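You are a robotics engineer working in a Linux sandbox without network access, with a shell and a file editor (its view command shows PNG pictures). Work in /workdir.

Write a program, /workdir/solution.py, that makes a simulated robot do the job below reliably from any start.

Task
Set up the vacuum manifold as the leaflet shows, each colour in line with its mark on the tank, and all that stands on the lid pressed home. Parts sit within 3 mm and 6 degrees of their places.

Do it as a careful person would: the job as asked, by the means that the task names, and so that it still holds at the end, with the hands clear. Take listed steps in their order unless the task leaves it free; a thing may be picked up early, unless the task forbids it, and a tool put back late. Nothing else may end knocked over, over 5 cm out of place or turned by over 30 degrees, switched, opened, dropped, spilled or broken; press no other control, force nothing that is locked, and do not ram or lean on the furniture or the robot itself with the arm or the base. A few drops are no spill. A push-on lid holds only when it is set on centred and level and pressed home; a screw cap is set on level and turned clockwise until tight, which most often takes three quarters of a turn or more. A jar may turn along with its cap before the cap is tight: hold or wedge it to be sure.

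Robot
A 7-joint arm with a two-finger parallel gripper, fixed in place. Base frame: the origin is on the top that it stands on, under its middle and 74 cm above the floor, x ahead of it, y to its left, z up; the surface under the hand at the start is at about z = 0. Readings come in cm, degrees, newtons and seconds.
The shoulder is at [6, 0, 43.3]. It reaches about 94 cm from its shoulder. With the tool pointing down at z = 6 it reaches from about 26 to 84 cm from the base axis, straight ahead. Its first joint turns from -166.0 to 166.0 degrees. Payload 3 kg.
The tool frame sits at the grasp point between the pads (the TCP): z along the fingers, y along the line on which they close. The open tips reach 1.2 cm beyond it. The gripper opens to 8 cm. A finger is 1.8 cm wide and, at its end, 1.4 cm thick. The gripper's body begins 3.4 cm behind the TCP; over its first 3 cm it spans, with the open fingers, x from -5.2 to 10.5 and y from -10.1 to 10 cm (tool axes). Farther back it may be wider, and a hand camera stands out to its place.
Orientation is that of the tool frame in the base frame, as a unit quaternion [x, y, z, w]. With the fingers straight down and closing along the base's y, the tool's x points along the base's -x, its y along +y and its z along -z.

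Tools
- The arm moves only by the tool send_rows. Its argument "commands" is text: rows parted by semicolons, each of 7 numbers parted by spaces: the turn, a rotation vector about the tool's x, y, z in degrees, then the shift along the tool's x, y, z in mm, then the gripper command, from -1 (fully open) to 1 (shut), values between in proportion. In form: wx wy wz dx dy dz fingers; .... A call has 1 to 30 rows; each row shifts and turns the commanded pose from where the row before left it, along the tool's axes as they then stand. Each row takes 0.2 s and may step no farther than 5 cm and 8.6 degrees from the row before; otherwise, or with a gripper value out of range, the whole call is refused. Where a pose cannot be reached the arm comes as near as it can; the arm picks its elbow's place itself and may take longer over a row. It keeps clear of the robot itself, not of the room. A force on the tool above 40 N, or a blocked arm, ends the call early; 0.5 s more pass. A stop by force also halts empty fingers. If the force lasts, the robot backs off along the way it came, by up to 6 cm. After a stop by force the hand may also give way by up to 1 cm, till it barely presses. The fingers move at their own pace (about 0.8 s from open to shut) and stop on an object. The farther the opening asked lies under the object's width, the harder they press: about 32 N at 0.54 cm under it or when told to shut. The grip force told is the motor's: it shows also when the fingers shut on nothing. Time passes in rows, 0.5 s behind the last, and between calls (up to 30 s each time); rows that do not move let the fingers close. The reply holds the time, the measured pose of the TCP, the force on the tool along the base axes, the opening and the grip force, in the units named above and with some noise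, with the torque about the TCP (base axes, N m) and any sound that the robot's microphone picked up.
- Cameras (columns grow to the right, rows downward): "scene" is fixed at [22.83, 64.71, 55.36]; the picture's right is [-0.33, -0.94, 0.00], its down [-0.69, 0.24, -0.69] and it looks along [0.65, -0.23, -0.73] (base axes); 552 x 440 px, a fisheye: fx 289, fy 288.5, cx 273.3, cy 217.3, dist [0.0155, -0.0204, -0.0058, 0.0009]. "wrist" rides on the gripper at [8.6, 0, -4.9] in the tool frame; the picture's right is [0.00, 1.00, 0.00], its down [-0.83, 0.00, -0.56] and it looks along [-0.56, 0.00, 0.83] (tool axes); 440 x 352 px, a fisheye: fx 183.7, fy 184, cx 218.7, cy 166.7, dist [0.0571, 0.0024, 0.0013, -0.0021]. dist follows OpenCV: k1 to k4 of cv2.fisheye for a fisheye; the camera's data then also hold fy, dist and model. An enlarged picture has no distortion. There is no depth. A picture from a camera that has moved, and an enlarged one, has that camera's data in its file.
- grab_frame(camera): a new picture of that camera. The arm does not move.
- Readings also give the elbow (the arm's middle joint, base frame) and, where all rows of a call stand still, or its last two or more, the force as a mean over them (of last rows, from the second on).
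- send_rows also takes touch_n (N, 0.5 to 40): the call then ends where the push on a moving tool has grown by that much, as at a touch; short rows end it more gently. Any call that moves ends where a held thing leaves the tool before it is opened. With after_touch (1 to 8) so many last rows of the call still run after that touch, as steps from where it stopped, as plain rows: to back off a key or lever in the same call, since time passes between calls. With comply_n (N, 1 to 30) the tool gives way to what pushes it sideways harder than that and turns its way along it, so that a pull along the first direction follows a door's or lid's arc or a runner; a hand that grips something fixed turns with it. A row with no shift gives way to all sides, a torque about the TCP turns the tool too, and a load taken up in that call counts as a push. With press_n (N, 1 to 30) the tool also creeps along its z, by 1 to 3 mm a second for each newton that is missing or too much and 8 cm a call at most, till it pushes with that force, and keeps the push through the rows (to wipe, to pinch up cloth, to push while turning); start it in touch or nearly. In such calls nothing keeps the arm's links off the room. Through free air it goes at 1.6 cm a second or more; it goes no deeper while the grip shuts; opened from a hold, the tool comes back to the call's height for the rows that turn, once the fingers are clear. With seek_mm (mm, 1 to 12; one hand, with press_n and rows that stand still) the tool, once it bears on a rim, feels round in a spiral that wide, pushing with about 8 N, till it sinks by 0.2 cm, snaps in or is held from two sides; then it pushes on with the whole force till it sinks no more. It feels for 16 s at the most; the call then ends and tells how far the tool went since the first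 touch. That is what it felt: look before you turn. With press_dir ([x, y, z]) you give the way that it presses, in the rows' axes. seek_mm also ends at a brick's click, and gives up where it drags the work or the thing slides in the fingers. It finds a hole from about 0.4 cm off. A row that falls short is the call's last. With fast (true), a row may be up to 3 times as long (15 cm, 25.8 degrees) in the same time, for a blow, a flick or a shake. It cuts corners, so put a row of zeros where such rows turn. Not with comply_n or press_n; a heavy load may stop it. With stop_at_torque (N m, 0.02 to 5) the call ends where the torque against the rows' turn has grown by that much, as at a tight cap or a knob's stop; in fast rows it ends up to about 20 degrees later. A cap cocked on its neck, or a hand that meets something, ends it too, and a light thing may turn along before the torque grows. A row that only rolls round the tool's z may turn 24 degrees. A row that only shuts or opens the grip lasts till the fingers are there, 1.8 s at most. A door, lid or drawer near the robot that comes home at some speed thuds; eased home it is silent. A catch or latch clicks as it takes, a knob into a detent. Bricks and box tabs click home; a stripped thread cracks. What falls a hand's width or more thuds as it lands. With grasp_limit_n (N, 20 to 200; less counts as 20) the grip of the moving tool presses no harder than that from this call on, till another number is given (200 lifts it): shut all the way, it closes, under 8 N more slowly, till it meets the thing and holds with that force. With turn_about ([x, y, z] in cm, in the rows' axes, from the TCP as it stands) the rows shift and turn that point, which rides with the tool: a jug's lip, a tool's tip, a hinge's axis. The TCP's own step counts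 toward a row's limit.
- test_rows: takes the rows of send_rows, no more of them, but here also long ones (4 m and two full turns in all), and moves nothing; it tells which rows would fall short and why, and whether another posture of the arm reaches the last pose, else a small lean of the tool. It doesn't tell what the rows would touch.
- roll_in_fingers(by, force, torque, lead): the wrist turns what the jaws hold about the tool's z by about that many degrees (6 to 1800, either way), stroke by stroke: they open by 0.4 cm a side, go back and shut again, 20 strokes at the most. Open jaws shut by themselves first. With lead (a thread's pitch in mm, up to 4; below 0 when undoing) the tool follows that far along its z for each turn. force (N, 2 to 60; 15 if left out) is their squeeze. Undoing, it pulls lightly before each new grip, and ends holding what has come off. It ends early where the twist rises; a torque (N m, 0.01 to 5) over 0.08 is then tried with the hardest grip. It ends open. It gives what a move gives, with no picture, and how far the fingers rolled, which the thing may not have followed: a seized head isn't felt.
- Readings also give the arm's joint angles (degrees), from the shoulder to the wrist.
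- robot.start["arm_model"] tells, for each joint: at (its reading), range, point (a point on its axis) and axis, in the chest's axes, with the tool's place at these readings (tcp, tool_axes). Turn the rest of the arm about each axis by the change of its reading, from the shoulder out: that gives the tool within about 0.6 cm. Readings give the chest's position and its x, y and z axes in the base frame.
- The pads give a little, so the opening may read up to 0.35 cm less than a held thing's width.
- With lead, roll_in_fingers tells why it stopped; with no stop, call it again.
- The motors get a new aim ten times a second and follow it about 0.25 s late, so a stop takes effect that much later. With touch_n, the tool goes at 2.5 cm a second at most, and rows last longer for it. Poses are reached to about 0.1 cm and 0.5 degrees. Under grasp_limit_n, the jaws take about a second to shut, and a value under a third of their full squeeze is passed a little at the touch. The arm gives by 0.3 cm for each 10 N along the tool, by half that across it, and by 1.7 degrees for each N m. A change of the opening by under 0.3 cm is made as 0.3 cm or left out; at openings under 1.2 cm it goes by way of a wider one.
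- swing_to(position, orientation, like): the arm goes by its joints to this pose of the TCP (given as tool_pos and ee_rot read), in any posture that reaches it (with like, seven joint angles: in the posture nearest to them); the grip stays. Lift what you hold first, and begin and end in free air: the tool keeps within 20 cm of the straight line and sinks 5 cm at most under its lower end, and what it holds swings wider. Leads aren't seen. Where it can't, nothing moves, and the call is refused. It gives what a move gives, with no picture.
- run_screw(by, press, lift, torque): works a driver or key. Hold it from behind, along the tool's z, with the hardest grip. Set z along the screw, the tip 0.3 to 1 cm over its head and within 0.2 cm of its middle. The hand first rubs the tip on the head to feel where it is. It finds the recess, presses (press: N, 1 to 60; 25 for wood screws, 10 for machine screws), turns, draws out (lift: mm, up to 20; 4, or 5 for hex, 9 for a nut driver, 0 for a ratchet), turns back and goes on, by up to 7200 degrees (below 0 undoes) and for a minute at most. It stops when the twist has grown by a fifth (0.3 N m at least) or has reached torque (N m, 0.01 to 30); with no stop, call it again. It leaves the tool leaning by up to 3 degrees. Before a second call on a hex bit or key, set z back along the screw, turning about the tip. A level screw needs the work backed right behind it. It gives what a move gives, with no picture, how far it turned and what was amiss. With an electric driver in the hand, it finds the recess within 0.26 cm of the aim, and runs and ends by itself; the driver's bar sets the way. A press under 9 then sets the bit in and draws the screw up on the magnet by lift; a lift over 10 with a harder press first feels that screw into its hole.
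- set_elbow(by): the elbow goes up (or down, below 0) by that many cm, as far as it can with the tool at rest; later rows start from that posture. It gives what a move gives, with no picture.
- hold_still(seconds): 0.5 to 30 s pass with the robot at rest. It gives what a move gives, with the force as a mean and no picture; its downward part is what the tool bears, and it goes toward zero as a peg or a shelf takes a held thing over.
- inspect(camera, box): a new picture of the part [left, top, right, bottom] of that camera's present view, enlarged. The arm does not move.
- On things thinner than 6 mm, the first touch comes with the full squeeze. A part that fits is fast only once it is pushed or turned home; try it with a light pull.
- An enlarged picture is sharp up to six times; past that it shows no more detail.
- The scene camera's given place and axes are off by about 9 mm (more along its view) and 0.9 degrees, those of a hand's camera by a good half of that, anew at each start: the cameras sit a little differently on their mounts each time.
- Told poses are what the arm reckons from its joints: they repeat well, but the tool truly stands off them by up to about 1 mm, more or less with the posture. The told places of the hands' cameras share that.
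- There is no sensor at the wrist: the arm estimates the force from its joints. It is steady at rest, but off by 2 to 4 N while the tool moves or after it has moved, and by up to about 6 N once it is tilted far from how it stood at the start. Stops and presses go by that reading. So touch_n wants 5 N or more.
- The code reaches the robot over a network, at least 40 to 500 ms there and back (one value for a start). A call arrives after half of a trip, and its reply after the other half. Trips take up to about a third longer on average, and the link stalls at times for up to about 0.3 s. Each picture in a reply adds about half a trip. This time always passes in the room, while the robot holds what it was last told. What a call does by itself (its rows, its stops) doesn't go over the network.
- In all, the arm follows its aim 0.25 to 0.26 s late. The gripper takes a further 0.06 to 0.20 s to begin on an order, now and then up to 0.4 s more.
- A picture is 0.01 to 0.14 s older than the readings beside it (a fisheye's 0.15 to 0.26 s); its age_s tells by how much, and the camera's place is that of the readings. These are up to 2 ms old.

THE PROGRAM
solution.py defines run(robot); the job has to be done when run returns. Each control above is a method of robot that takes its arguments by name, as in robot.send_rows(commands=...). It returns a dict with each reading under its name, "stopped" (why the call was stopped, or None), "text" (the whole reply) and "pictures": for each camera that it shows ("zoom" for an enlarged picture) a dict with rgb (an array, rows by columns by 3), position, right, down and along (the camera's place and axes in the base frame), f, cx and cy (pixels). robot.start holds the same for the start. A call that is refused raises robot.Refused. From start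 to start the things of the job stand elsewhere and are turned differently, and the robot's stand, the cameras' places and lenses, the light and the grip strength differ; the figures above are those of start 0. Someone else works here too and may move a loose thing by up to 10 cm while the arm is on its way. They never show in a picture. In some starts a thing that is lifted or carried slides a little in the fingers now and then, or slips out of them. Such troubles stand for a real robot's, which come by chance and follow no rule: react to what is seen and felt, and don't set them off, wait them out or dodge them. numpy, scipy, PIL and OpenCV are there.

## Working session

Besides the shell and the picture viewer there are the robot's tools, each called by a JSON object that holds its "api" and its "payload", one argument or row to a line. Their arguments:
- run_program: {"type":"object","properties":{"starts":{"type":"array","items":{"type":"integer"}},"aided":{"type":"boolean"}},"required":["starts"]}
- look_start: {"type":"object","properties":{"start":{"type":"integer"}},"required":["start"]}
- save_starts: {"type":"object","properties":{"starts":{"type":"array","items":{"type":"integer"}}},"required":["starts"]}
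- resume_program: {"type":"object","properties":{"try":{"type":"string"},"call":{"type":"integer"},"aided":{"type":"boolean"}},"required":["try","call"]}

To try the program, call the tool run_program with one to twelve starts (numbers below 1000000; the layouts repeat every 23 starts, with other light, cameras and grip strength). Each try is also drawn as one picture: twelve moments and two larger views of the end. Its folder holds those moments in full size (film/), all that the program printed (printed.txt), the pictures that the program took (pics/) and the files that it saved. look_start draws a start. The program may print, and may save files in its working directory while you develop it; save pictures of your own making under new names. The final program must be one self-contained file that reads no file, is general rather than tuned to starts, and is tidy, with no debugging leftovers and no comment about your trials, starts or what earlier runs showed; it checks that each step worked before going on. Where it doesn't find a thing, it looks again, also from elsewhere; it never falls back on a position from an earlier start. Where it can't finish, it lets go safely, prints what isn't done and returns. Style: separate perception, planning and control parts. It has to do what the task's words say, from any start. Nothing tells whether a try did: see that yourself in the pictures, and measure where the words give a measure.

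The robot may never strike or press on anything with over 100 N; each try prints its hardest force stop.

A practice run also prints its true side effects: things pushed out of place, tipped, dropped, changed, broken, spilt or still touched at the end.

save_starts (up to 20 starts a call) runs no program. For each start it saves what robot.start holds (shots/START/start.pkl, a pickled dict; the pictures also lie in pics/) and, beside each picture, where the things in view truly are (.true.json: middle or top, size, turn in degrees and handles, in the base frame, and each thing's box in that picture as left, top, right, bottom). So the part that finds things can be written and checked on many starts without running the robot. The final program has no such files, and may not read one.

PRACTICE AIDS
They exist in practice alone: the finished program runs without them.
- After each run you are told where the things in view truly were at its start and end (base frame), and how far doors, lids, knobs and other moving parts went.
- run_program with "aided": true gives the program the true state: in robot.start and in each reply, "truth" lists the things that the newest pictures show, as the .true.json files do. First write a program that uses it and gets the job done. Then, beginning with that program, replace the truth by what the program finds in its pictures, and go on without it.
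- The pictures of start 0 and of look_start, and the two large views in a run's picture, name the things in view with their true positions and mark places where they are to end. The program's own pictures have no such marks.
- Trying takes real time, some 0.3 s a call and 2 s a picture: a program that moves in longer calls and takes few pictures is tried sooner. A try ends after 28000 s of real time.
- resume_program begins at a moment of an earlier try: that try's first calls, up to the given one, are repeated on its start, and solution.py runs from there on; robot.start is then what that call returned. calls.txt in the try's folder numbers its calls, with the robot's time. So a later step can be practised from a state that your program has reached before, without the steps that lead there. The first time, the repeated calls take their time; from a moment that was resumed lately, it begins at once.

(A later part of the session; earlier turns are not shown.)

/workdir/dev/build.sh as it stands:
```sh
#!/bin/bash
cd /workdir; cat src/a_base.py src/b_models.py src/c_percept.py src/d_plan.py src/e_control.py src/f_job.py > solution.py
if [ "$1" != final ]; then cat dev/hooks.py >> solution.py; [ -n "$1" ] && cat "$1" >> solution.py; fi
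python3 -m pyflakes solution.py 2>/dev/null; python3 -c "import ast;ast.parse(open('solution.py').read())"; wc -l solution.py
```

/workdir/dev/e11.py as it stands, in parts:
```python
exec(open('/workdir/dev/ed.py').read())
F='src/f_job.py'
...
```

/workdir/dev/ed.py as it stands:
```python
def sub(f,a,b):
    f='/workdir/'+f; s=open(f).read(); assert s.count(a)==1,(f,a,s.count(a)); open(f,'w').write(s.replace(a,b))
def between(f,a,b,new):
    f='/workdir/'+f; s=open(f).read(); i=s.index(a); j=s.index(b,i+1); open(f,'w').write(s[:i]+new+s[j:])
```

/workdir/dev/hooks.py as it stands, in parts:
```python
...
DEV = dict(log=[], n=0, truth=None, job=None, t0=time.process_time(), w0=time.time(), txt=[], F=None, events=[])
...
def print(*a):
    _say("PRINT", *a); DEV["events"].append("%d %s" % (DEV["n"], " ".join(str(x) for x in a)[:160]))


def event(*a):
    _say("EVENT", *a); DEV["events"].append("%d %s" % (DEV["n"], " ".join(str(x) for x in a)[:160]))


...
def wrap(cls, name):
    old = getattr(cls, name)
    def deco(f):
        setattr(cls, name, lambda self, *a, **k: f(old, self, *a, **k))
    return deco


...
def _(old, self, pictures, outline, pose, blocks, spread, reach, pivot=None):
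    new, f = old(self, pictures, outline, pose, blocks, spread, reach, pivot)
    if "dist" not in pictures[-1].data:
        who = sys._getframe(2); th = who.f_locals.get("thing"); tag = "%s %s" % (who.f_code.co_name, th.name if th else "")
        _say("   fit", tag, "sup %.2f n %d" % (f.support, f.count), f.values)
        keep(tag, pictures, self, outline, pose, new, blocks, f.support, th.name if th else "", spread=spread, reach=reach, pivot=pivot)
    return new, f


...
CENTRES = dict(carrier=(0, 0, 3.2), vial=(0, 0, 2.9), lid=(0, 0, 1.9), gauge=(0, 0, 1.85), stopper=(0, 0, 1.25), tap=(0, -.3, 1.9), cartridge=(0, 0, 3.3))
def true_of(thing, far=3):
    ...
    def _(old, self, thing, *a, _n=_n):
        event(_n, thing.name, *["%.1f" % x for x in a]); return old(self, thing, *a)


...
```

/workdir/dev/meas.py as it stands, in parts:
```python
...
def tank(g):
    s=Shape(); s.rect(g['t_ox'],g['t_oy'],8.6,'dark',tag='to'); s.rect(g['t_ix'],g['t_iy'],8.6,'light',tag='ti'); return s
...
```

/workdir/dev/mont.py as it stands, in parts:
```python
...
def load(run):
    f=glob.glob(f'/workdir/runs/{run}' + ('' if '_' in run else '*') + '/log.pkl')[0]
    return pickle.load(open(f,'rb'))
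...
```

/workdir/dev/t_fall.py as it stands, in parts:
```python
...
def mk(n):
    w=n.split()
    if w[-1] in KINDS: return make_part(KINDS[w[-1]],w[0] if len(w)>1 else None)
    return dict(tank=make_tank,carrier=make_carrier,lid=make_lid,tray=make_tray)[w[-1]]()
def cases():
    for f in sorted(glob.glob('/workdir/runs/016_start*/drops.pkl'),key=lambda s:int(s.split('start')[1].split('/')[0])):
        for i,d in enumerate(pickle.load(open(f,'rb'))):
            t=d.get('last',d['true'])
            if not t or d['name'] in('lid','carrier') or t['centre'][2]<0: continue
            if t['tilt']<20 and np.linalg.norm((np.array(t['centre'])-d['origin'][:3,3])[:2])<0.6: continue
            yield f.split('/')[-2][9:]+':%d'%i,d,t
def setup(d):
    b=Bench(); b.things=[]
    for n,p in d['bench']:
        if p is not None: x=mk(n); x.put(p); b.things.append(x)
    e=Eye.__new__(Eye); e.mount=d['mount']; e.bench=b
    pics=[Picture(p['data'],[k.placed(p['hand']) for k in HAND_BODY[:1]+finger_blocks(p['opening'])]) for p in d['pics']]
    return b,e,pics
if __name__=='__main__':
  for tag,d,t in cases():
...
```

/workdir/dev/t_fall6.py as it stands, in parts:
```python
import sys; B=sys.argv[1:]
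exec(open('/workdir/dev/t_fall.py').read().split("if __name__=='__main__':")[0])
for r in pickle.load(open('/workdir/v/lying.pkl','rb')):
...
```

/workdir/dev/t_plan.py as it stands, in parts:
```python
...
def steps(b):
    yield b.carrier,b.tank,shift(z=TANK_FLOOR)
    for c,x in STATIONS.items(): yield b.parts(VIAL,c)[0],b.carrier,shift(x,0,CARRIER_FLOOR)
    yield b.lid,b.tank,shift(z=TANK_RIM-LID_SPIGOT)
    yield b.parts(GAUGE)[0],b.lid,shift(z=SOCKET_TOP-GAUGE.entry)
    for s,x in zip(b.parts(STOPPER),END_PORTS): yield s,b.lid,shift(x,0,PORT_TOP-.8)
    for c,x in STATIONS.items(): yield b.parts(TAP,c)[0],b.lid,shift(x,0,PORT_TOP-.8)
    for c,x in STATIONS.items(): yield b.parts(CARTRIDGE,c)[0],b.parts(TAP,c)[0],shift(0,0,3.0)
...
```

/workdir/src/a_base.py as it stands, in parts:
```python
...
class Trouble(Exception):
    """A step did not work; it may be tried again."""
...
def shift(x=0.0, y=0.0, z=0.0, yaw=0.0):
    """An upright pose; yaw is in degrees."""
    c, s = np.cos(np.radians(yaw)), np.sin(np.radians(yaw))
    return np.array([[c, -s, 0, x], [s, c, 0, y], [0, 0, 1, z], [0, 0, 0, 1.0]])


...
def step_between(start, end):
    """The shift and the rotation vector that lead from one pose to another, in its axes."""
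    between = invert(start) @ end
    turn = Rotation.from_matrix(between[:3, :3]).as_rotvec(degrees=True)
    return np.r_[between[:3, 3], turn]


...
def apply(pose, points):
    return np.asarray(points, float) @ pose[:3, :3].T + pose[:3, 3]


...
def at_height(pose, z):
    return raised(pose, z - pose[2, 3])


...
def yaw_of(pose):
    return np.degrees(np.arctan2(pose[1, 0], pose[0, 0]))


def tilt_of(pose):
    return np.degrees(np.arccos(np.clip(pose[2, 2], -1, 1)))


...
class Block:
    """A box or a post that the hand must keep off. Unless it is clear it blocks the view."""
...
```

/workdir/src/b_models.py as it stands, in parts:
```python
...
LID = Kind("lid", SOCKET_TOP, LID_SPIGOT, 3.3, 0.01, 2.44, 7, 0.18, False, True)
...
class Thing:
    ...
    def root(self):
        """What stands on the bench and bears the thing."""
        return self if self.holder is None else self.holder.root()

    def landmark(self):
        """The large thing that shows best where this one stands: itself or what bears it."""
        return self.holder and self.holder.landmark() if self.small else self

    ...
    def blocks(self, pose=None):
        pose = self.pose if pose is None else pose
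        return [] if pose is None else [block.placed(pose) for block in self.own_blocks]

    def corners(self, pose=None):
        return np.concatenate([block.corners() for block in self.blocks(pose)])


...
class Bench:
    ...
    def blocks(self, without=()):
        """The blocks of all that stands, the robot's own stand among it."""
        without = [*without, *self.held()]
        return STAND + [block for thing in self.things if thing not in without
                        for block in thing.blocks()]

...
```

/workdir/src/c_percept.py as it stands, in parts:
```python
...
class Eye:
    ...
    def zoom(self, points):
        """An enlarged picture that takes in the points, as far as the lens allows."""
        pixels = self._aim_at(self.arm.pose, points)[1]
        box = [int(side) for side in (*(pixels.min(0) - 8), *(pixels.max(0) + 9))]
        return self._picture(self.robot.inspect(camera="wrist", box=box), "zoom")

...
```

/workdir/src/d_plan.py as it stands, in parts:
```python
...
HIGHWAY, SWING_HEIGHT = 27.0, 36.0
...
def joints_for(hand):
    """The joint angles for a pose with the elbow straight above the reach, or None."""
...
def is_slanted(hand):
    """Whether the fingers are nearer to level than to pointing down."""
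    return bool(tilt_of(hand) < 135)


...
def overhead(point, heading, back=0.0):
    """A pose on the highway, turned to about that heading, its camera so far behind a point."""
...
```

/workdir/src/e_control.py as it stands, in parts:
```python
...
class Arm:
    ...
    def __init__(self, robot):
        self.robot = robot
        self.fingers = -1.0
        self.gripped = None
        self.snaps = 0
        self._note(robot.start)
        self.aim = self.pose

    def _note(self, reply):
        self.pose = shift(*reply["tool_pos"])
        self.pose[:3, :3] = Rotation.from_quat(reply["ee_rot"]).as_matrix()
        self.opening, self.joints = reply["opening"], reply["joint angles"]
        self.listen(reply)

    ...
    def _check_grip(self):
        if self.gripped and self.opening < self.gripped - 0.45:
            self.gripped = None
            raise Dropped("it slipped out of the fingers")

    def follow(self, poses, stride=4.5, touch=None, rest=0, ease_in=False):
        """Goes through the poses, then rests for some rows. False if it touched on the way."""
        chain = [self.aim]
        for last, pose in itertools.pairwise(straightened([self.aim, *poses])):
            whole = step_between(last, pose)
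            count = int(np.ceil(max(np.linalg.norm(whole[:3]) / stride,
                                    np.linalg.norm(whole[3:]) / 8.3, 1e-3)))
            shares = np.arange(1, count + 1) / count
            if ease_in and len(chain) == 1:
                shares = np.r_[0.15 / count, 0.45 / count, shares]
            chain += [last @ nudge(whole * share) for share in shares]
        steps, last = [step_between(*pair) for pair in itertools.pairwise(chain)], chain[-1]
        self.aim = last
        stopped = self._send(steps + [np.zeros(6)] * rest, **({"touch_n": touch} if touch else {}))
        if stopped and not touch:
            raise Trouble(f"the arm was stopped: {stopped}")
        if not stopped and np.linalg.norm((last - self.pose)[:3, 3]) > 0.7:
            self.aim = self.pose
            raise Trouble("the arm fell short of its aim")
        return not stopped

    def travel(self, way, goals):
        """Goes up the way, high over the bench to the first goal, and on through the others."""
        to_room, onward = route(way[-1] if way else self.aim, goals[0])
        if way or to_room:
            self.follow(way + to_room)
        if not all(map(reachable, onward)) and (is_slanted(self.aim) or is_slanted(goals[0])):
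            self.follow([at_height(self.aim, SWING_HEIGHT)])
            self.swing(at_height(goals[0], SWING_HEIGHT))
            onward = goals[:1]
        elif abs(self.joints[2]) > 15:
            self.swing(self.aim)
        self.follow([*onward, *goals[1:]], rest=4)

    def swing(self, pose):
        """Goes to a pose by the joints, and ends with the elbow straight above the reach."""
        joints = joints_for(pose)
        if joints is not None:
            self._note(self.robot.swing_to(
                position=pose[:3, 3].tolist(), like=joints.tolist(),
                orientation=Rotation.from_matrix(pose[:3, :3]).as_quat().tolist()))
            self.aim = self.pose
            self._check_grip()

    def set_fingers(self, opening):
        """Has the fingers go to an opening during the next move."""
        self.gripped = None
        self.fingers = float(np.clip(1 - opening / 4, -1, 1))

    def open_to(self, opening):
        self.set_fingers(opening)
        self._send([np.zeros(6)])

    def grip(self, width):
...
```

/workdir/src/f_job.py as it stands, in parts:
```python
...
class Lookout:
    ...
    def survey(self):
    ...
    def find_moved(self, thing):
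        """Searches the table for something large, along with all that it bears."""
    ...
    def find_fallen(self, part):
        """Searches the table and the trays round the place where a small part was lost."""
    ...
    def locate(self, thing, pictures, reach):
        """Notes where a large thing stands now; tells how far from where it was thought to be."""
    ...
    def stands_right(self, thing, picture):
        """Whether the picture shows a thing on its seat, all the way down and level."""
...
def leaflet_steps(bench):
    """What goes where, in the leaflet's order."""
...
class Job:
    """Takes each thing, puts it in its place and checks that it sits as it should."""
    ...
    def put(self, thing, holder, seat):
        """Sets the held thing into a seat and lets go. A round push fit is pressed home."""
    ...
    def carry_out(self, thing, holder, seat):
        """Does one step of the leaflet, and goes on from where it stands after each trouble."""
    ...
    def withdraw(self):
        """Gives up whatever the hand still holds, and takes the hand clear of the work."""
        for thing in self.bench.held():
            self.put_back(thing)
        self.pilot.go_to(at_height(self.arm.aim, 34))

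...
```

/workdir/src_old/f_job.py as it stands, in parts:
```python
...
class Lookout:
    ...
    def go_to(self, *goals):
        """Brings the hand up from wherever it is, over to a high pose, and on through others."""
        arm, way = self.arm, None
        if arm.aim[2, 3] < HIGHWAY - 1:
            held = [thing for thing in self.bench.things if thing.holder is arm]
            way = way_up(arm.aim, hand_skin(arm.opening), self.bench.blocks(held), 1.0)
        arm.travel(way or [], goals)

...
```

```bash
cd /workdir; export OMP_NUM_THREADS=1 OPENBLAS_NUM_THREADS=1; cat > dev/e12.py <<'EOF'
exec(open('/workdir/dev/ed.py').read())
E='src/e_control.py'; F='src/f_job.py'
between(E,'        if not all(map(reachable, onward)) and','    def set_fingers','''        if not all(map(reachable, onward)) and (is_slanted(self.aim) or is_slanted(goals[0])):
            self.follow([at_height(self.aim, SWING_HEIGHT)])
            if self.swing(at_height(goals[0], SWING_HEIGHT)):
                onward = goals[:1]
        elif abs(self.joints[2]) > 15:
            self.swing(self.aim)
        self.follow([*onward, *goals[1:]], rest=4)

    def swing(self, pose):
        """Goes to a pose by the joints, the elbow straight above the reach; False if it can't."""
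        joints = joints_for(pose)
        if joints is None:
            return False
        try:
            reply = self.robot.swing_to(
                position=pose[:3, 3].tolist(), like=joints.tolist(),
                orientation=Rotation.from_matrix(pose[:3, :3]).as_quat().tolist())
        except self.robot.Refused:
            return False
        self._note(reply)
        self.aim = self.pose
        self._check_grip()
        if reply["stopped"]:
            self._knocked(reply["stopped"])
        return True

''')
sub(E,'''            raise Trouble(f"the arm was stopped: {stopped}")
''','''            self._knocked(stopped)
''')
sub(E,'''    def follow(self''','''    def _knocked(self, why):
        """The arm has met something unforeseen; it is not sent against it time and again."""
        self.knocks += 1
        raise (Trouble if self.knocks < 3 else Stuck)(f"the arm was {why.partition(';')[0]}")

    def follow(self''')
sub(E,'''        self.snaps = 0
''','''        self.snaps = self.knocks = 0
''')
EOF
python3 dev/e12.py; cat > dev/x_slip.py <<'EOF'


_rng = np.random.default_rng(int(time.time() * 1000) % 100000)
SLIP = dict(armed=None)
P_SLIP = dict(carrier=.4, lid=.4, vial=.4, gauge=.5, stopper=.35, tap=.3, cartridge=.5)

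@wrap(Arm, "_send")
def _(old, self, steps, **options):
    held = DEV["job"].bench.held() if DEV["job"] else []
    if SLIP["armed"] and held and self.gripped and not options and len(steps) > 4:
        if SLIP["armed"] == "travel": SLIP["armed"] = "now"
        else:
            SLIP["armed"] = None
            k = _rng.integers(3, min(len(steps), 11)); old(self, steps[:k])
            at = self.pose; g = self.gripped; self.set_fingers(held[0].kind.width + 0.6)
            old(self, steps[k:k + 3] + [np.zeros(6)] * 2); self.aim = self.pose
            self.open_to(0); self.gripped = g
            event("SLIP", held[0].name, "at", at[:3, 3]); self._check_grip(); return None
    return old(self, steps, **options)

def where(thing):
    T = DEV["truth"]; T = T["things"] if isinstance(T, dict) else T
    return [(t["centre"], t["tilt"], t["yaw"]) for t in T if thing.name in t["name"]]

@wrap(Lookout, "find")
def _(old, self, thing, seats):
    n = DEV["n"]
    old(self, thing, seats)
    event("FOUND", thing.name, "on", getattr(thing.holder, "name", None), "toppled", thing.toppled, thing.pose[:3, 3], "tilt %.0f" % tilt_of(thing.pose), "calls", DEV["n"] - n)
    if thing.kind:
        t = true_of(thing)
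        event("   err", t and (np.array(t["centre"]) - apply(thing.pose, CENTRES[thing.kind.name]), t["tilt"]))

def _slip_run(self):
    self.lookout.survey()
    for thing, holder, seat in leaflet_steps(self.bench):
        if holder.kind and holder.root() is not self.bench.tank: continue
        SLIP["armed"] = ("now" if _rng.random() < .75 else "travel") if _rng.random() < P_SLIP[thing.kind.name] else None
        if thing.kind is LID and SLIP["armed"]: SLIP["armed"] = "now"
        tried = SLIP["armed"]
        try:
            self.carry_out(thing, holder, seat)
            if tried: event("RECOVERED", thing.name)
        except (Stuck, Trouble, self.arm.robot.Refused) as e:
            event("GAVE UP", thing.name, e, where(thing)); SLIP["armed"] = None
            self.arm.knocks = 0; self.snaps_due = self.arm.snaps
            try: self.withdraw()
            except (Stuck, Trouble) as e: event("withdraw", e)
            if not thing.small: break
            if thing.holder is None and thing.pose[2, 3] > 4: thing.put(None); self.bench.things.remove(thing)
    self.withdraw()
Job.run = _slip_run
EOF
python3 - <<'EOF'
exec(open('/workdir/dev/ed.py').read())
sub('dev/hooks.py','''        event(_n, thing.name''','''        event(_n, thing.name''')
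sub('dev/hooks.py','th = who.f_locals.get("thing"); tag','th = who.f_locals.get("thing") or who.f_locals.get("part"); tag')
sub('dev/hooks.py','''    if "dist" not in pictures[-1].data:
''','''    if "dist" not in pictures[-1].data and sys._getframe(2).f_code.co_name != "<genexpr>":
''')
EOF
dev/build.sh dev/x_slip.py
cat > dev/t_seat2.py <<'EOF'
import sys; B=sys.argv[1:]
exec(open('/workdir/dev/t_fall.py').read().split("if __name__=='__main__':")[0])
for f in sorted(glob.glob('/workdir/runs/016_start*/drops.pkl')):
  for i,d in enumerate(pickle.load(open(f,'rb'))):
    t=d.get('last',d['true'])
    if not t or d['name'] in('lid','carrier') or t['centre'][2]<0: continue
    off=np.linalg.norm((np.array(t['centre'])-d['origin'][:3,3])[:2])
    if off>4: continue
    b,e,pics=setup(d); th=mk(d['name']); th.put(d['origin']); b.things.append(th); out=''
    for p in pics[6:]:
        pose,fit=e.fit([p],th.outline,th.pose,b.blocks(),[0.25, 0.25, 0.3, 1.5, 1.5, 2], 0.5); o=step_between(th.pose,pose)
        out+=' | %.2f/%2d xy %.2f z %.2f tilt %.1f'%(fit.support,fit.count,np.hypot(*o[:2]),o[2],np.hypot(*o[3:5]))
    print('IN ' if off<.6 and t['tilt']<20 else 'OUT','%-16s'%d['name'],'%.1f %3d'%(off,t['tilt']),out)
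EOF
python3 dev/t_seat2.py | sort
```

```text
1998 solution.py
IN  blue tap         0.3   0  | 0.92/34 xy 0.08 z 0.11 tilt 0.2 | 0.77/51 xy 0.10 z 0.03 tilt 0.2
IN  blue vial        0.1   0  | 0.65/20 xy 0.06 z -0.08 tilt 0.2 | 0.76/44 xy 0.05 z -0.18 tilt 1.0
IN  blue vial        0.1   0  | 0.84/23 xy 0.10 z -0.14 tilt 0.4 | 0.66/39 xy 0.03 z -0.16 tilt 1.3
IN  blue vial        0.1   0  | 0.85/23 xy 0.06 z 0.05 tilt 0.2 | 0.63/39 xy 0.10 z 0.05 tilt 0.6
IN  green tap        0.3   0  | 0.92/34 xy 0.05 z 0.14 tilt 0.1 | 0.57/49 xy 0.05 z 0.07 tilt 0.0
IN  green vial       0.4  12  | 0.58/16 xy 0.08 z -0.05 tilt 0.3 | 0.33/21 xy 0.41 z -0.15 tilt 1.2
IN  red cartridge    0.1   0  | 0.92/48 xy 0.06 z -0.19 tilt 0.3 | 0.92/68 xy 0.09 z -0.10 tilt 0.2
IN  red tap          0.4   0  | 0.92/34 xy 0.03 z 0.11 tilt 0.1 | 0.68/52 xy 0.11 z 0.12 tilt 0.5
IN  red vial         0.1   0  | 0.65/20 xy 0.02 z -0.08 tilt 0.1 | 0.78/43 xy 0.01 z -0.05 tilt 1.3
IN  red vial         0.1   0  | 0.74/21 xy 0.05 z -0.18 tilt 0.2 | 0.61/35 xy 0.12 z 0.01 tilt 0.9
IN  yellow tap       0.2   0  | 0.92/34 xy 0.05 z 0.15 tilt 0.1 | 0.88/55 xy 0.10 z 0.16 tilt 0.2
OUT blue cartridge   1.0  90  | 0.00/ 0 xy 0.18 z 0.01 tilt 0.7 | 0.11/ 9 xy 0.09 z -0.01 tilt 0.2
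OUT red cartridge    3.8  89  | 0.00/ 0 xy 0.00 z 0.00 tilt 0.0
OUT red vial         1.8  72  | 0.73/19 xy 0.19 z -0.13 tilt 0.7 | 0.18/25 xy 0.17 z -0.07 tilt 0.4
OUT red vial         2.4  90  | 0.81/22 xy 0.21 z -0.26 tilt 0.7 | 0.57/28 xy 0.30 z -0.15 tilt 1.0
OUT red vial         2.7  90  | 0.92/24 xy 0.29 z -0.21 tilt 1.0 | 0.00/ 0 xy 0.00 z 0.00 tilt 0.0
OUT red vial         4.0   0  | 0.09/ 6 xy 0.25 z -0.06 tilt 0.9 | 0.00/ 0 xy 0.00 z 0.00 tilt 0.0
OUT stopper          1.2  90  | 0.38/11 xy 0.32 z 0.02 tilt 0.5 | 0.31/19 xy 0.32 z 0.02 tilt 0.2
OUT stopper          1.4   0  | 0.05/12 xy 0.26 z 0.00 tilt 0.4 | 0.20/13 xy 0.27 z -0.00 tilt 1.1
OUT yellow cartridge 1.9  90  | 0.00/ 0 xy 0.07 z -0.01 tilt 0.3 | 0.10/15 xy 0.20 z -0.04 tilt 1.3
OUT yellow vial      0.9   0  | 0.84/22 xy 0.19 z -0.12 tilt 0.7 | 0.56/41 xy 0.56 z -0.10 tilt 1.5
```

```bash
cd /workdir; export OMP_NUM_THREADS=1 OPENBLAS_NUM_THREADS=1; cat > dev/e13.py <<'EOF'
exec(open('/workdir/dev/ed.py').read())
F='src/f_job.py'
between(F,'    def find(self','    def find_moved','''    def look_from_sides(self, points, heading):
        """Two slanting pictures of some points, from the right and the left of a heading."""
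        pictures = []
        for side in (-90, 90):
            self.pilot.go_to(overhead(points.mean(0), heading + side, 10))
            pictures.append(self.eye.zoom(points))
        return pictures

    def find(self, thing, seats):
        """Finds a lost thing again: first in such of the seats as are near, then anywhere."""
        last = thing.holder, thing.seat
        for holder, seat in seats:
            if holder is None or np.linalg.norm((holder.pose @ seat - thing.pose)[:2, 3]) > 12:
                continue
            region = Block(holder.pose @ seat @ shift(z=3), [6 if thing.small else 12, 6, 3])
            pictures = self.look_from_sides(region.corners(), yaw_of(self.bench.tank.pose))
            if thing.small:
                self.locate(holder.landmark(), pictures, 0.8)
            thing.holder, thing.seat, thing.toppled = holder, seat, False
            if self.stands_right(thing, pictures):
                return
            thing.holder, thing.seat = last
        if thing.small:
            self.find_fallen(thing)
        else:
            self.find_moved(thing)

''')
between(F,'''        pictures = []
        for side in (-90, 90):
            self.pilot.go_to(overhead(pose[:3, 3], yaw_of(pose)''','        pose, fit = self.eye.fit(pictures, posture','''        pictures = self.look_from_sides(part.corners(pose @ posture.part_pose), yaw_of(pose))
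''')
between(F,'    def stands_right(','    def read_turn','''    def stands_right(self, thing, pictures):
        """Whether the pictures show a thing on its seat, all the way down and level."""
        rise, lean = (0.15, 1.2) if thing.kind is LID else (0.5, 5.0)
        pose, fit = self.eye.fit(pictures, thing.outline, thing.pose, self.bench.blocks(),
                                 [0.25, 0.25, 0.3, 1.5, 1.5, 2], 0.5)
        off = step_between(thing.pose, pose)
        return (fit.support > 0.42 and fit.count > 24 * len(pictures) and np.hypot(*off[:2]) < 0.6
                and off[2] < rise and np.hypot(*off[3:5]) < lean)

    def is_seated(self, thing):
        """Looks at a thing that has just been set down, and from two sides if in doubt."""
        return self.stands_right(thing, [self.eye.zoom(thing.corners())]) or self.stands_right(
            thing, self.look_from_sides(thing.corners(), yaw_of(self.bench.tank.pose)))

''')
EOF
python3 dev/e13.py; dev/build.sh dev/x_slip.py
```

```text
1998 solution.py
```

{"api": "run_program", "payload": {
  "starts": [23,24,25,26,27,28],
  "aided": true
}}

```text
start 23: the program ran to its end; ended at 74 s after 42 calls; force stops 0; side effects: none; picture: runs/017_start23/film.png
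truly, at the start (base frame, cm): manifold tank middle [52.8, -19.4, 4.3], turned -165.0 degrees; vial carrier middle [82.7, -25.5, 3.2], turned -178.0 degrees; manifold lid middle [21.1, -21.6, 1.9], turned 151.0 degrees; red vial middle [67.2, -1.8, 3.3], turned 159.0 degrees; yellow vial middle [76.5, -5.4, 3.3], turned 159.0 degrees; green vial middle [62.5, -0.1, 3.3], turned 159.0 degrees; blue vial middle [71.8, -3.6, 3.3], turned 159.0 degrees; red tap middle [73.9, 1.8, 2.9], turned 159.0 degrees; red cartridge middle [28.3, -5.2, 4.3], turned -165.0 degrees; yellow tap middle [64.6, 5.3, 2.9], turned 159.0 degrees; yellow cartridge middle [37.9, -2.6, 4.3], turned -165.0 degrees; green tap middle [78.6, 0.0, 2.9], turned 159.0 degrees; green cartridge middle [33.1, -3.9, 4.3], turned -165.0 degrees; blue tap middle [69.2, 3.6, 2.9], turned 159.0 degrees; blue cartridge middle [42.7, -1.4, 4.3], turned -165.0 degrees; black stopper middle [41.3, 4.0, 2.3], turned -165.0 degrees
truly, at the end (base frame, cm): manifold tank middle [52.8, -19.4, 4.3], turned -165.0 degrees; vial carrier middle [65.7, -7.5, 2.8], turned 162.0 degrees; manifold lid middle [21.1, -21.6, 1.9], turned 151.0 degrees; red vial middle [67.2, -1.8, 3.3], turned 159.0 degrees; yellow vial middle [76.5, -5.4, 3.3], turned 159.0 degrees; green vial middle [62.5, -0.1, 3.3], turned 159.0 degrees; blue vial middle [71.8, -3.6, 3.3], turned 159.0 degrees; red tap middle [73.9, 1.8, 2.9], turned 159.0 degrees; red cartridge middle [28.3, -5.2, 4.3], turned -165.0 degrees; yellow tap middle [64.6, 5.4, 2.9], turned 159.0 degrees; yellow cartridge middle [37.9, -2.6, 4.3], turned -165.0 degrees; green tap middle [78.6, 0.0, 2.9], turned 159.0 degrees; green cartridge middle [33.1, -3.9, 4.3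], turned -165.0 degrees; blue tap middle [69.2, 3.6, 2.9], turned 159.0 degrees; blue cartridge middle [42.7, -1.4, 4.3], turned -165.0 degrees; black stopper middle [41.3, 4.0, 2.3], turned -165.0 degrees
snaps 0 events 4

start 24: the program ran to its end; ended at 2030 s after 966 calls; force stops 0; side effects: none; picture: runs/017_start24/film.png
truly, at the start (base frame, cm): manifold tank middle [35.3, -40.5, 4.3], turned 132.0 degrees; vial carrier middle [57.8, -62.8, 3.2], turned 132.0 degrees; manifold lid middle [8.7, -24.1, 1.9], turned 139.0 degrees; red vial middle [54.3, -40.8, 3.3], turned 120.0 degrees; yellow vial middle [59.2, -49.5, 3.3], turned 120.0 degrees; green vial middle [51.8, -36.5, 3.3], turned 120.0 degrees; blue vial middle [56.8, -45.2, 3.3], turned 120.0 degrees; red tap middle [61.8, -42.3, 2.9], turned 120.0 degrees; red cartridge middle [32.7, -17.5, 4.3], turned 124.0 degrees; yellow tap middle [56.9, -33.6, 2.9], turned 120.0 degrees; yellow cartridge middle [38.3, -25.8, 4.3], turned 124.0 degrees; green tap middle [64.3, -46.7, 2.9], turned 120.0 degrees; green cartridge middle [35.5, -21.6, 4.3], turned 124.0 degrees; blue tap middle [59.3, -38.0, 2.9], turned 120.0 degrees; blue cartridge middle [41.1, -29.9, 4.3], turned 124.0 degrees; black stopper middle [45.7, -26.8, 2.3], turned 124.0 degrees
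truly, at the end (base frame, cm): manifold tank middle [35.3, -40.6, 4.3], turned 132.0 degrees; vial carrier middle [35.9, -41.1, 4.4], turned 132.0 degrees; manifold lid middle [35.8, -41.3, 9.9], turned 132.0 degrees; yellow vial middle [51.0, -45.7, 0.8], turned 60.0 degrees; red tap middle [40.6, -46.1, 11.7], turned 132.0 degrees; red cartridge middle [26.0, -20.6, 0.9], turned 116.0 degrees; yellow tap middle [38.4, -43.8, 11.7], turned 133.0 degrees; yellow cartridge middle [38.2, -43.9, 16.1], turned -12.0 degrees; green tap middle [33.6, -38.4, 11.7], turned 133.0 degrees; green cartridge middle [33.4, -38.6, 16.1], turned 134.0 degrees; blue tap middle [26.8, -36.6, 10.2], turned -152.0 degrees; blue cartridge middle [37.2, -33.8, 1.1], turned 125.0 degrees; black stopper middle [42.5, -48.7, 11.1], turned 87.0 degrees; black stopper middle [29.1, -33.9, 11.1], turned 56.0 degrees; vacuum gauge middle [35.8, -41.3, 12.6], turned 132.0 degrees; cartridge holder middle [39.2, -22.1, 0.9], turned 124.0 degrees
snaps 8 events 70

start 25: the program ran to its end; ended at 1394 s after 728 calls; force stops 0; side effects: none; picture: runs/017_start25/film.png
truly, at the start (base frame, cm): manifold tank middle [51.0, -13.7, 4.3], turned 180.0 degrees; vial carrier middle [78.5, -14.5, 3.2], turned 154.0 degrees; manifold lid middle [19.6, -18.5, 1.9], turned 175.0 degrees; red vial middle [68.2, -1.6, 3.3], turned -171.0 degrees; yellow vial middle [78.1, 0.0, 3.3], turned -171.0 degrees; green vial middle [63.3, -2.4, 3.3], turned -171.0 degrees; blue vial middle [73.2, -0.8, 3.3], turned -171.0 degrees; red tap middle [72.2, 4.9, 2.9], turned -171.0 degrees; red cartridge middle [26.4, 1.1, 4.3], turned 163.0 degrees; yellow tap middle [62.4, 3.3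, 2.9], turned -171.0 degrees; yellow cartridge middle [36.0, -1.8, 4.3], turned 163.0 degrees; green tap middle [77.2, 5.7, 2.9], turned -171.0 degrees; green cartridge middle [31.2, -0.4, 4.3], turned 163.0 degrees; blue tap middle [67.3, 4.1, 2.9], turned -171.0 degrees; blue cartridge middle [40.8, -3.2, 4.3], turned 163.0 degrees; black stopper middle [42.4, 2.1, 2.3], turned 163.0 degrees
truly, at the end (base frame, cm): manifold tank middle [51.0, -13.7, 4.3], turned 180.0 degrees; vial carrier middle [52.1, -13.9, 4.4], turned 180.0 degrees; manifold lid middle [52.1, -13.8, 9.9], turned 180.0 degrees; blue vial middle [45.4, -13.9, 4.5], turned -135.0 degrees; red tap middle [58.9, -13.6, 11.7], turned 179.0 degrees; red cartridge middle [63.3, -16.1, 10.4], turned -62.0 degrees; yellow tap middle [55.7, -13.6, 11.7], turned 179.0 degrees; yellow cartridge middle [39.4, -1.7, 2.6], turned 106.0 degrees; green tap middle [48.5, -13.5, 11.7], turned 180.0 degrees; green cartridge middle [48.5, -13.8, 16.1], turned 180.0 degrees; blue tap middle [45.3, -13.5, 11.7], turned 180.0 degrees; blue cartridge middle [41.2, -29.2, 0.9], turned 133.0 degrees; black stopper middle [62.1, -13.9, 11.1], turned 135.0 degrees; black stopper middle [42.1, -13.8, 11.1], turned 104.0 degrees; vacuum gauge middle [49.9, 10.3, 1.9], turned -171.0 degrees; leaflet middle [44.3, -46.1, 13.3], turned -168.0 degrees
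snaps 7 events 46

start 26: the program ran to its end; ended at 757 s after 443 calls; force stops 0; side effects: none; picture: runs/017_start26/film.png
truly, at the start (base frame, cm): manifold tank middle [53.4, -8.6, 4.3], turned -164.0 degrees; vial carrier middle [84.7, -10.2, 3.2], turned -156.0 degrees; manifold lid middle [23.3, -11.0, 1.9], turned -167.0 degrees; red vial middle [70.2, 7.6, 3.3], turned -170.0 degrees; yellow vial middle [80.1, 9.3, 3.3], turned -170.0 degrees; green vial middle [65.3, 6.8, 3.3], turned -170.0 degrees; blue vial middle [75.1, 8.5, 3.3], turned -170.0 degrees; red tap middle [74.2, 14.2, 2.9], turned -170.0 degrees; red cartridge middle [26.2, 10.5, 4.3], turned 159.0 degrees; yellow tap middle [64.3, 12.5, 2.9], turned -170.0 degrees; yellow cartridge middle [35.5, 7.0, 4.3], turned 159.0 degrees; green tap middle [79.1, 15.0, 2.9], turned -170.0 degrees; green cartridge middle [30.8, 8.8, 4.3], turned 159.0 degrees; blue tap middle [69.3, 13.3, 2.9], turned -170.0 degrees; blue cartridge middle [40.2, 5.3, 4.3], turned 159.0 degrees; black stopper middle [42.1, 10.4, 2.3], turned 159.0 degrees
truly, at the end (base frame, cm): manifold tank middle [53.4, -8.6, 4.3], turned -164.0 degrees; vial carrier middle [54.4, -8.3, 4.4], turned -163.0 degrees; manifold lid middle [54.2, -8.2, 9.9], turned -164.0 degrees; red tap middle [72.3, 13.2, 2.5], turned 127.0 degrees; red cartridge middle [26.1, 10.5, 4.3], turned 159.0 degrees; yellow tap middle [57.6, -6.9, 11.7], turned -164.0 degrees; yellow cartridge middle [57.7, -7.2, 16.1], turned -96.0 degrees; green tap middle [80.7, 16.0, 2.5], turned -57.0 degrees; green cartridge middle [30.8, 8.8, 4.3], turned 159.0 degrees; blue tap middle [47.6, -9.8, 11.7], turned -164.0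 degrees; blue cartridge middle [47.7, -10.1, 16.1], turned -163.0 degrees; black stopper middle [63.8, -5.4, 11.1], turned 151.0 degrees; black stopper middle [44.6, -11.0, 11.1], turned 121.0 degrees; vacuum gauge middle [54.2, -8.2, 12.6], turned -164.0 degrees; leaflet middle [56.0, -30.6, 13.3], turned -177.0 degrees; cartridge holder middle [34.1, 10.5, 0.9], turned 159.0 degrees
snaps 7 events 29

start 27: the program ran to its end; ended at 1325 s after 721 calls; force stops 1, the hardest at 40 N; side effects: none; picture: runs/017_start27/film.png
truly, at the start (base frame, cm): manifold tank middle [50.1, 25.1, 4.3], turned -130.0 degrees; vial carrier middle [70.1, 46.1, 3.2], turned -135.0 degrees; manifold lid middle [30.2, 0.6, 1.9], turned -138.0 degrees; red vial middle [51.4, 49.0, 3.3], turned -161.0 degrees; yellow vial middle [60.8, 52.3, 3.3], turned -161.0 degrees; green vial middle [46.7, 47.4, 3.3], turned -161.0 degrees; blue vial middle [56.1, 50.7, 3.3], turned -161.0 degrees; red tap middle [54.2, 56.2, 2.9], turned -161.0 degrees; red cartridge middle [23.6, 16.5, 4.3], turned -130.0 degrees; yellow tap middle [44.8, 52.9, 2.9], turned -161.0 degrees; yellow cartridge middle [30.0, 24.2, 4.3], turned -130.0 degrees; green tap middle [58.9, 57.8, 2.9], turned -161.0 degrees; green cartridge middle [26.8, 20.3, 4.3], turned -130.0 degrees; blue tap middle [49.5, 54.5, 2.9], turned -161.0 degrees; blue cartridge middle [33.3, 28.0, 4.3], turned -130.0 degrees; black stopper middle [29.0, 31.5, 2.3], turned -130.0 degrees
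truly, at the end (base frame, cm): manifold tank middle [50.1, 25.1, 4.3], turned -130.0 degrees; vial carrier middle [50.8, 25.8, 4.4], turned -130.0 degrees; manifold lid middle [50.7, 26.0, 9.9], turned -129.0 degrees; red tap middle [54.8, 31.4, 11.7], turned -130.0 degrees; red cartridge middle [37.3, 42.0, 0.8], turned -126.0 degrees; yellow tap middle [52.8, 29.0, 11.7], turned -130.0 degrees; yellow cartridge middle [27.1, 22.4, 2.6], turned -61.0 degrees; green tap middle [48.2, 23.4, 11.7], turned -129.0 degrees; green cartridge middle [48.5, 23.2, 16.1], turned -124.0 degrees; blue tap middle [46.2, 20.9, 11.7], turned -129.0 degrees; blue cartridge middle [46.4, 20.7, 16.1], turned -107.0 degrees; black stopper middle [40.1, 26.2, 0.7], turned -157.0 degrees; vacuum gauge middle [50.7, 26.0, 12.6], turned -129.0 degrees; leaflet middle [71.8, 11.6, 13.3], turned -133.0 degrees; cartridge holder middle [26.3, 24.0, 0.9], turned -130.0 degrees
snaps 8 events 72

start 28: the program ran to its end; ended at 1403 s after 667 calls; force stops 0; side effects: none; picture: runs/017_start28/film.png
truly, at the start (base frame, cm): manifold tank middle [50.0, 25.9, 4.3], turned -148.0 degrees; vial carrier middle [70.1, 45.7, 3.2], turned -130.0 degrees; manifold lid middle [30.4, 0.7, 1.9], turned -128.0 degrees; red vial middle [59.5, 52.2, 3.3], turned -148.0 degrees; yellow vial middle [68.0, 57.4, 3.3], turned -148.0 degrees; green vial middle [55.2, 49.5, 3.3], turned -148.0 degrees; blue vial middle [63.7, 54.8, 3.3], turned -148.0 degrees; red tap middle [60.7, 59.7, 2.9], turned -148.0 degrees; red cartridge middle [24.1, 21.2, 4.3], turned -134.0 degrees; yellow tap middle [52.2, 54.4, 2.9], turned -148.0 degrees; yellow cartridge middle [31.1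, 28.4, 4.3], turned -134.0 degrees; green tap middle [64.9, 62.3, 2.9], turned -148.0 degrees; green cartridge middle [27.6, 24.8, 4.3], turned -134.0 degrees; blue tap middle [56.4, 57.1, 2.9], turned -148.0 degrees; blue cartridge middle [34.6, 32.0, 4.3], turned -134.0 degrees; black stopper middle [30.7, 35.8, 2.3], turned -134.0 degrees
truly, at the end (base frame, cm): manifold tank middle [50.0, 25.9, 4.3], turned -148.0 degrees; vial carrier middle [51.0, 26.6, 4.4], turned -148.0 degrees; manifold lid middle [50.7, 26.4, 9.9], turned -148.0 degrees; red tap middle [62.2, 61.1, 2.5], turned -42.0 degrees; red cartridge middle [24.1, 21.2, 4.3], turned -134.0 degrees; yellow tap middle [49.1, 53.1, 1.9], turned 42.0 degrees; yellow cartridge middle [31.1, 28.3, 4.3], turned -134.0 degrees; green tap middle [47.5, 24.7, 11.7], turned -146.0 degrees; green cartridge middle [47.7, 24.5, 16.1], turned -146.0 degrees; blue tap middle [44.8, 23.1, 11.7], turned -148.0 degrees; blue cartridge middle [38.8, 35.3, 0.8], turned 91.0 degrees; black stopper middle [59.2, 31.7, 11.1], turned 167.0 degrees; black stopper middle [42.3, 21.1, 11.1], turned 134.0 degrees; vacuum gauge middle [50.1, 26.7, 13.0], turned 140.0 degrees; cartridge holder middle [27.4, 28.5, 0.9], turned -134.0 degrees; vial holder middle [60.1, 55.8, 0.9], turned -148.0 degrees
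snaps 5 events 47
```

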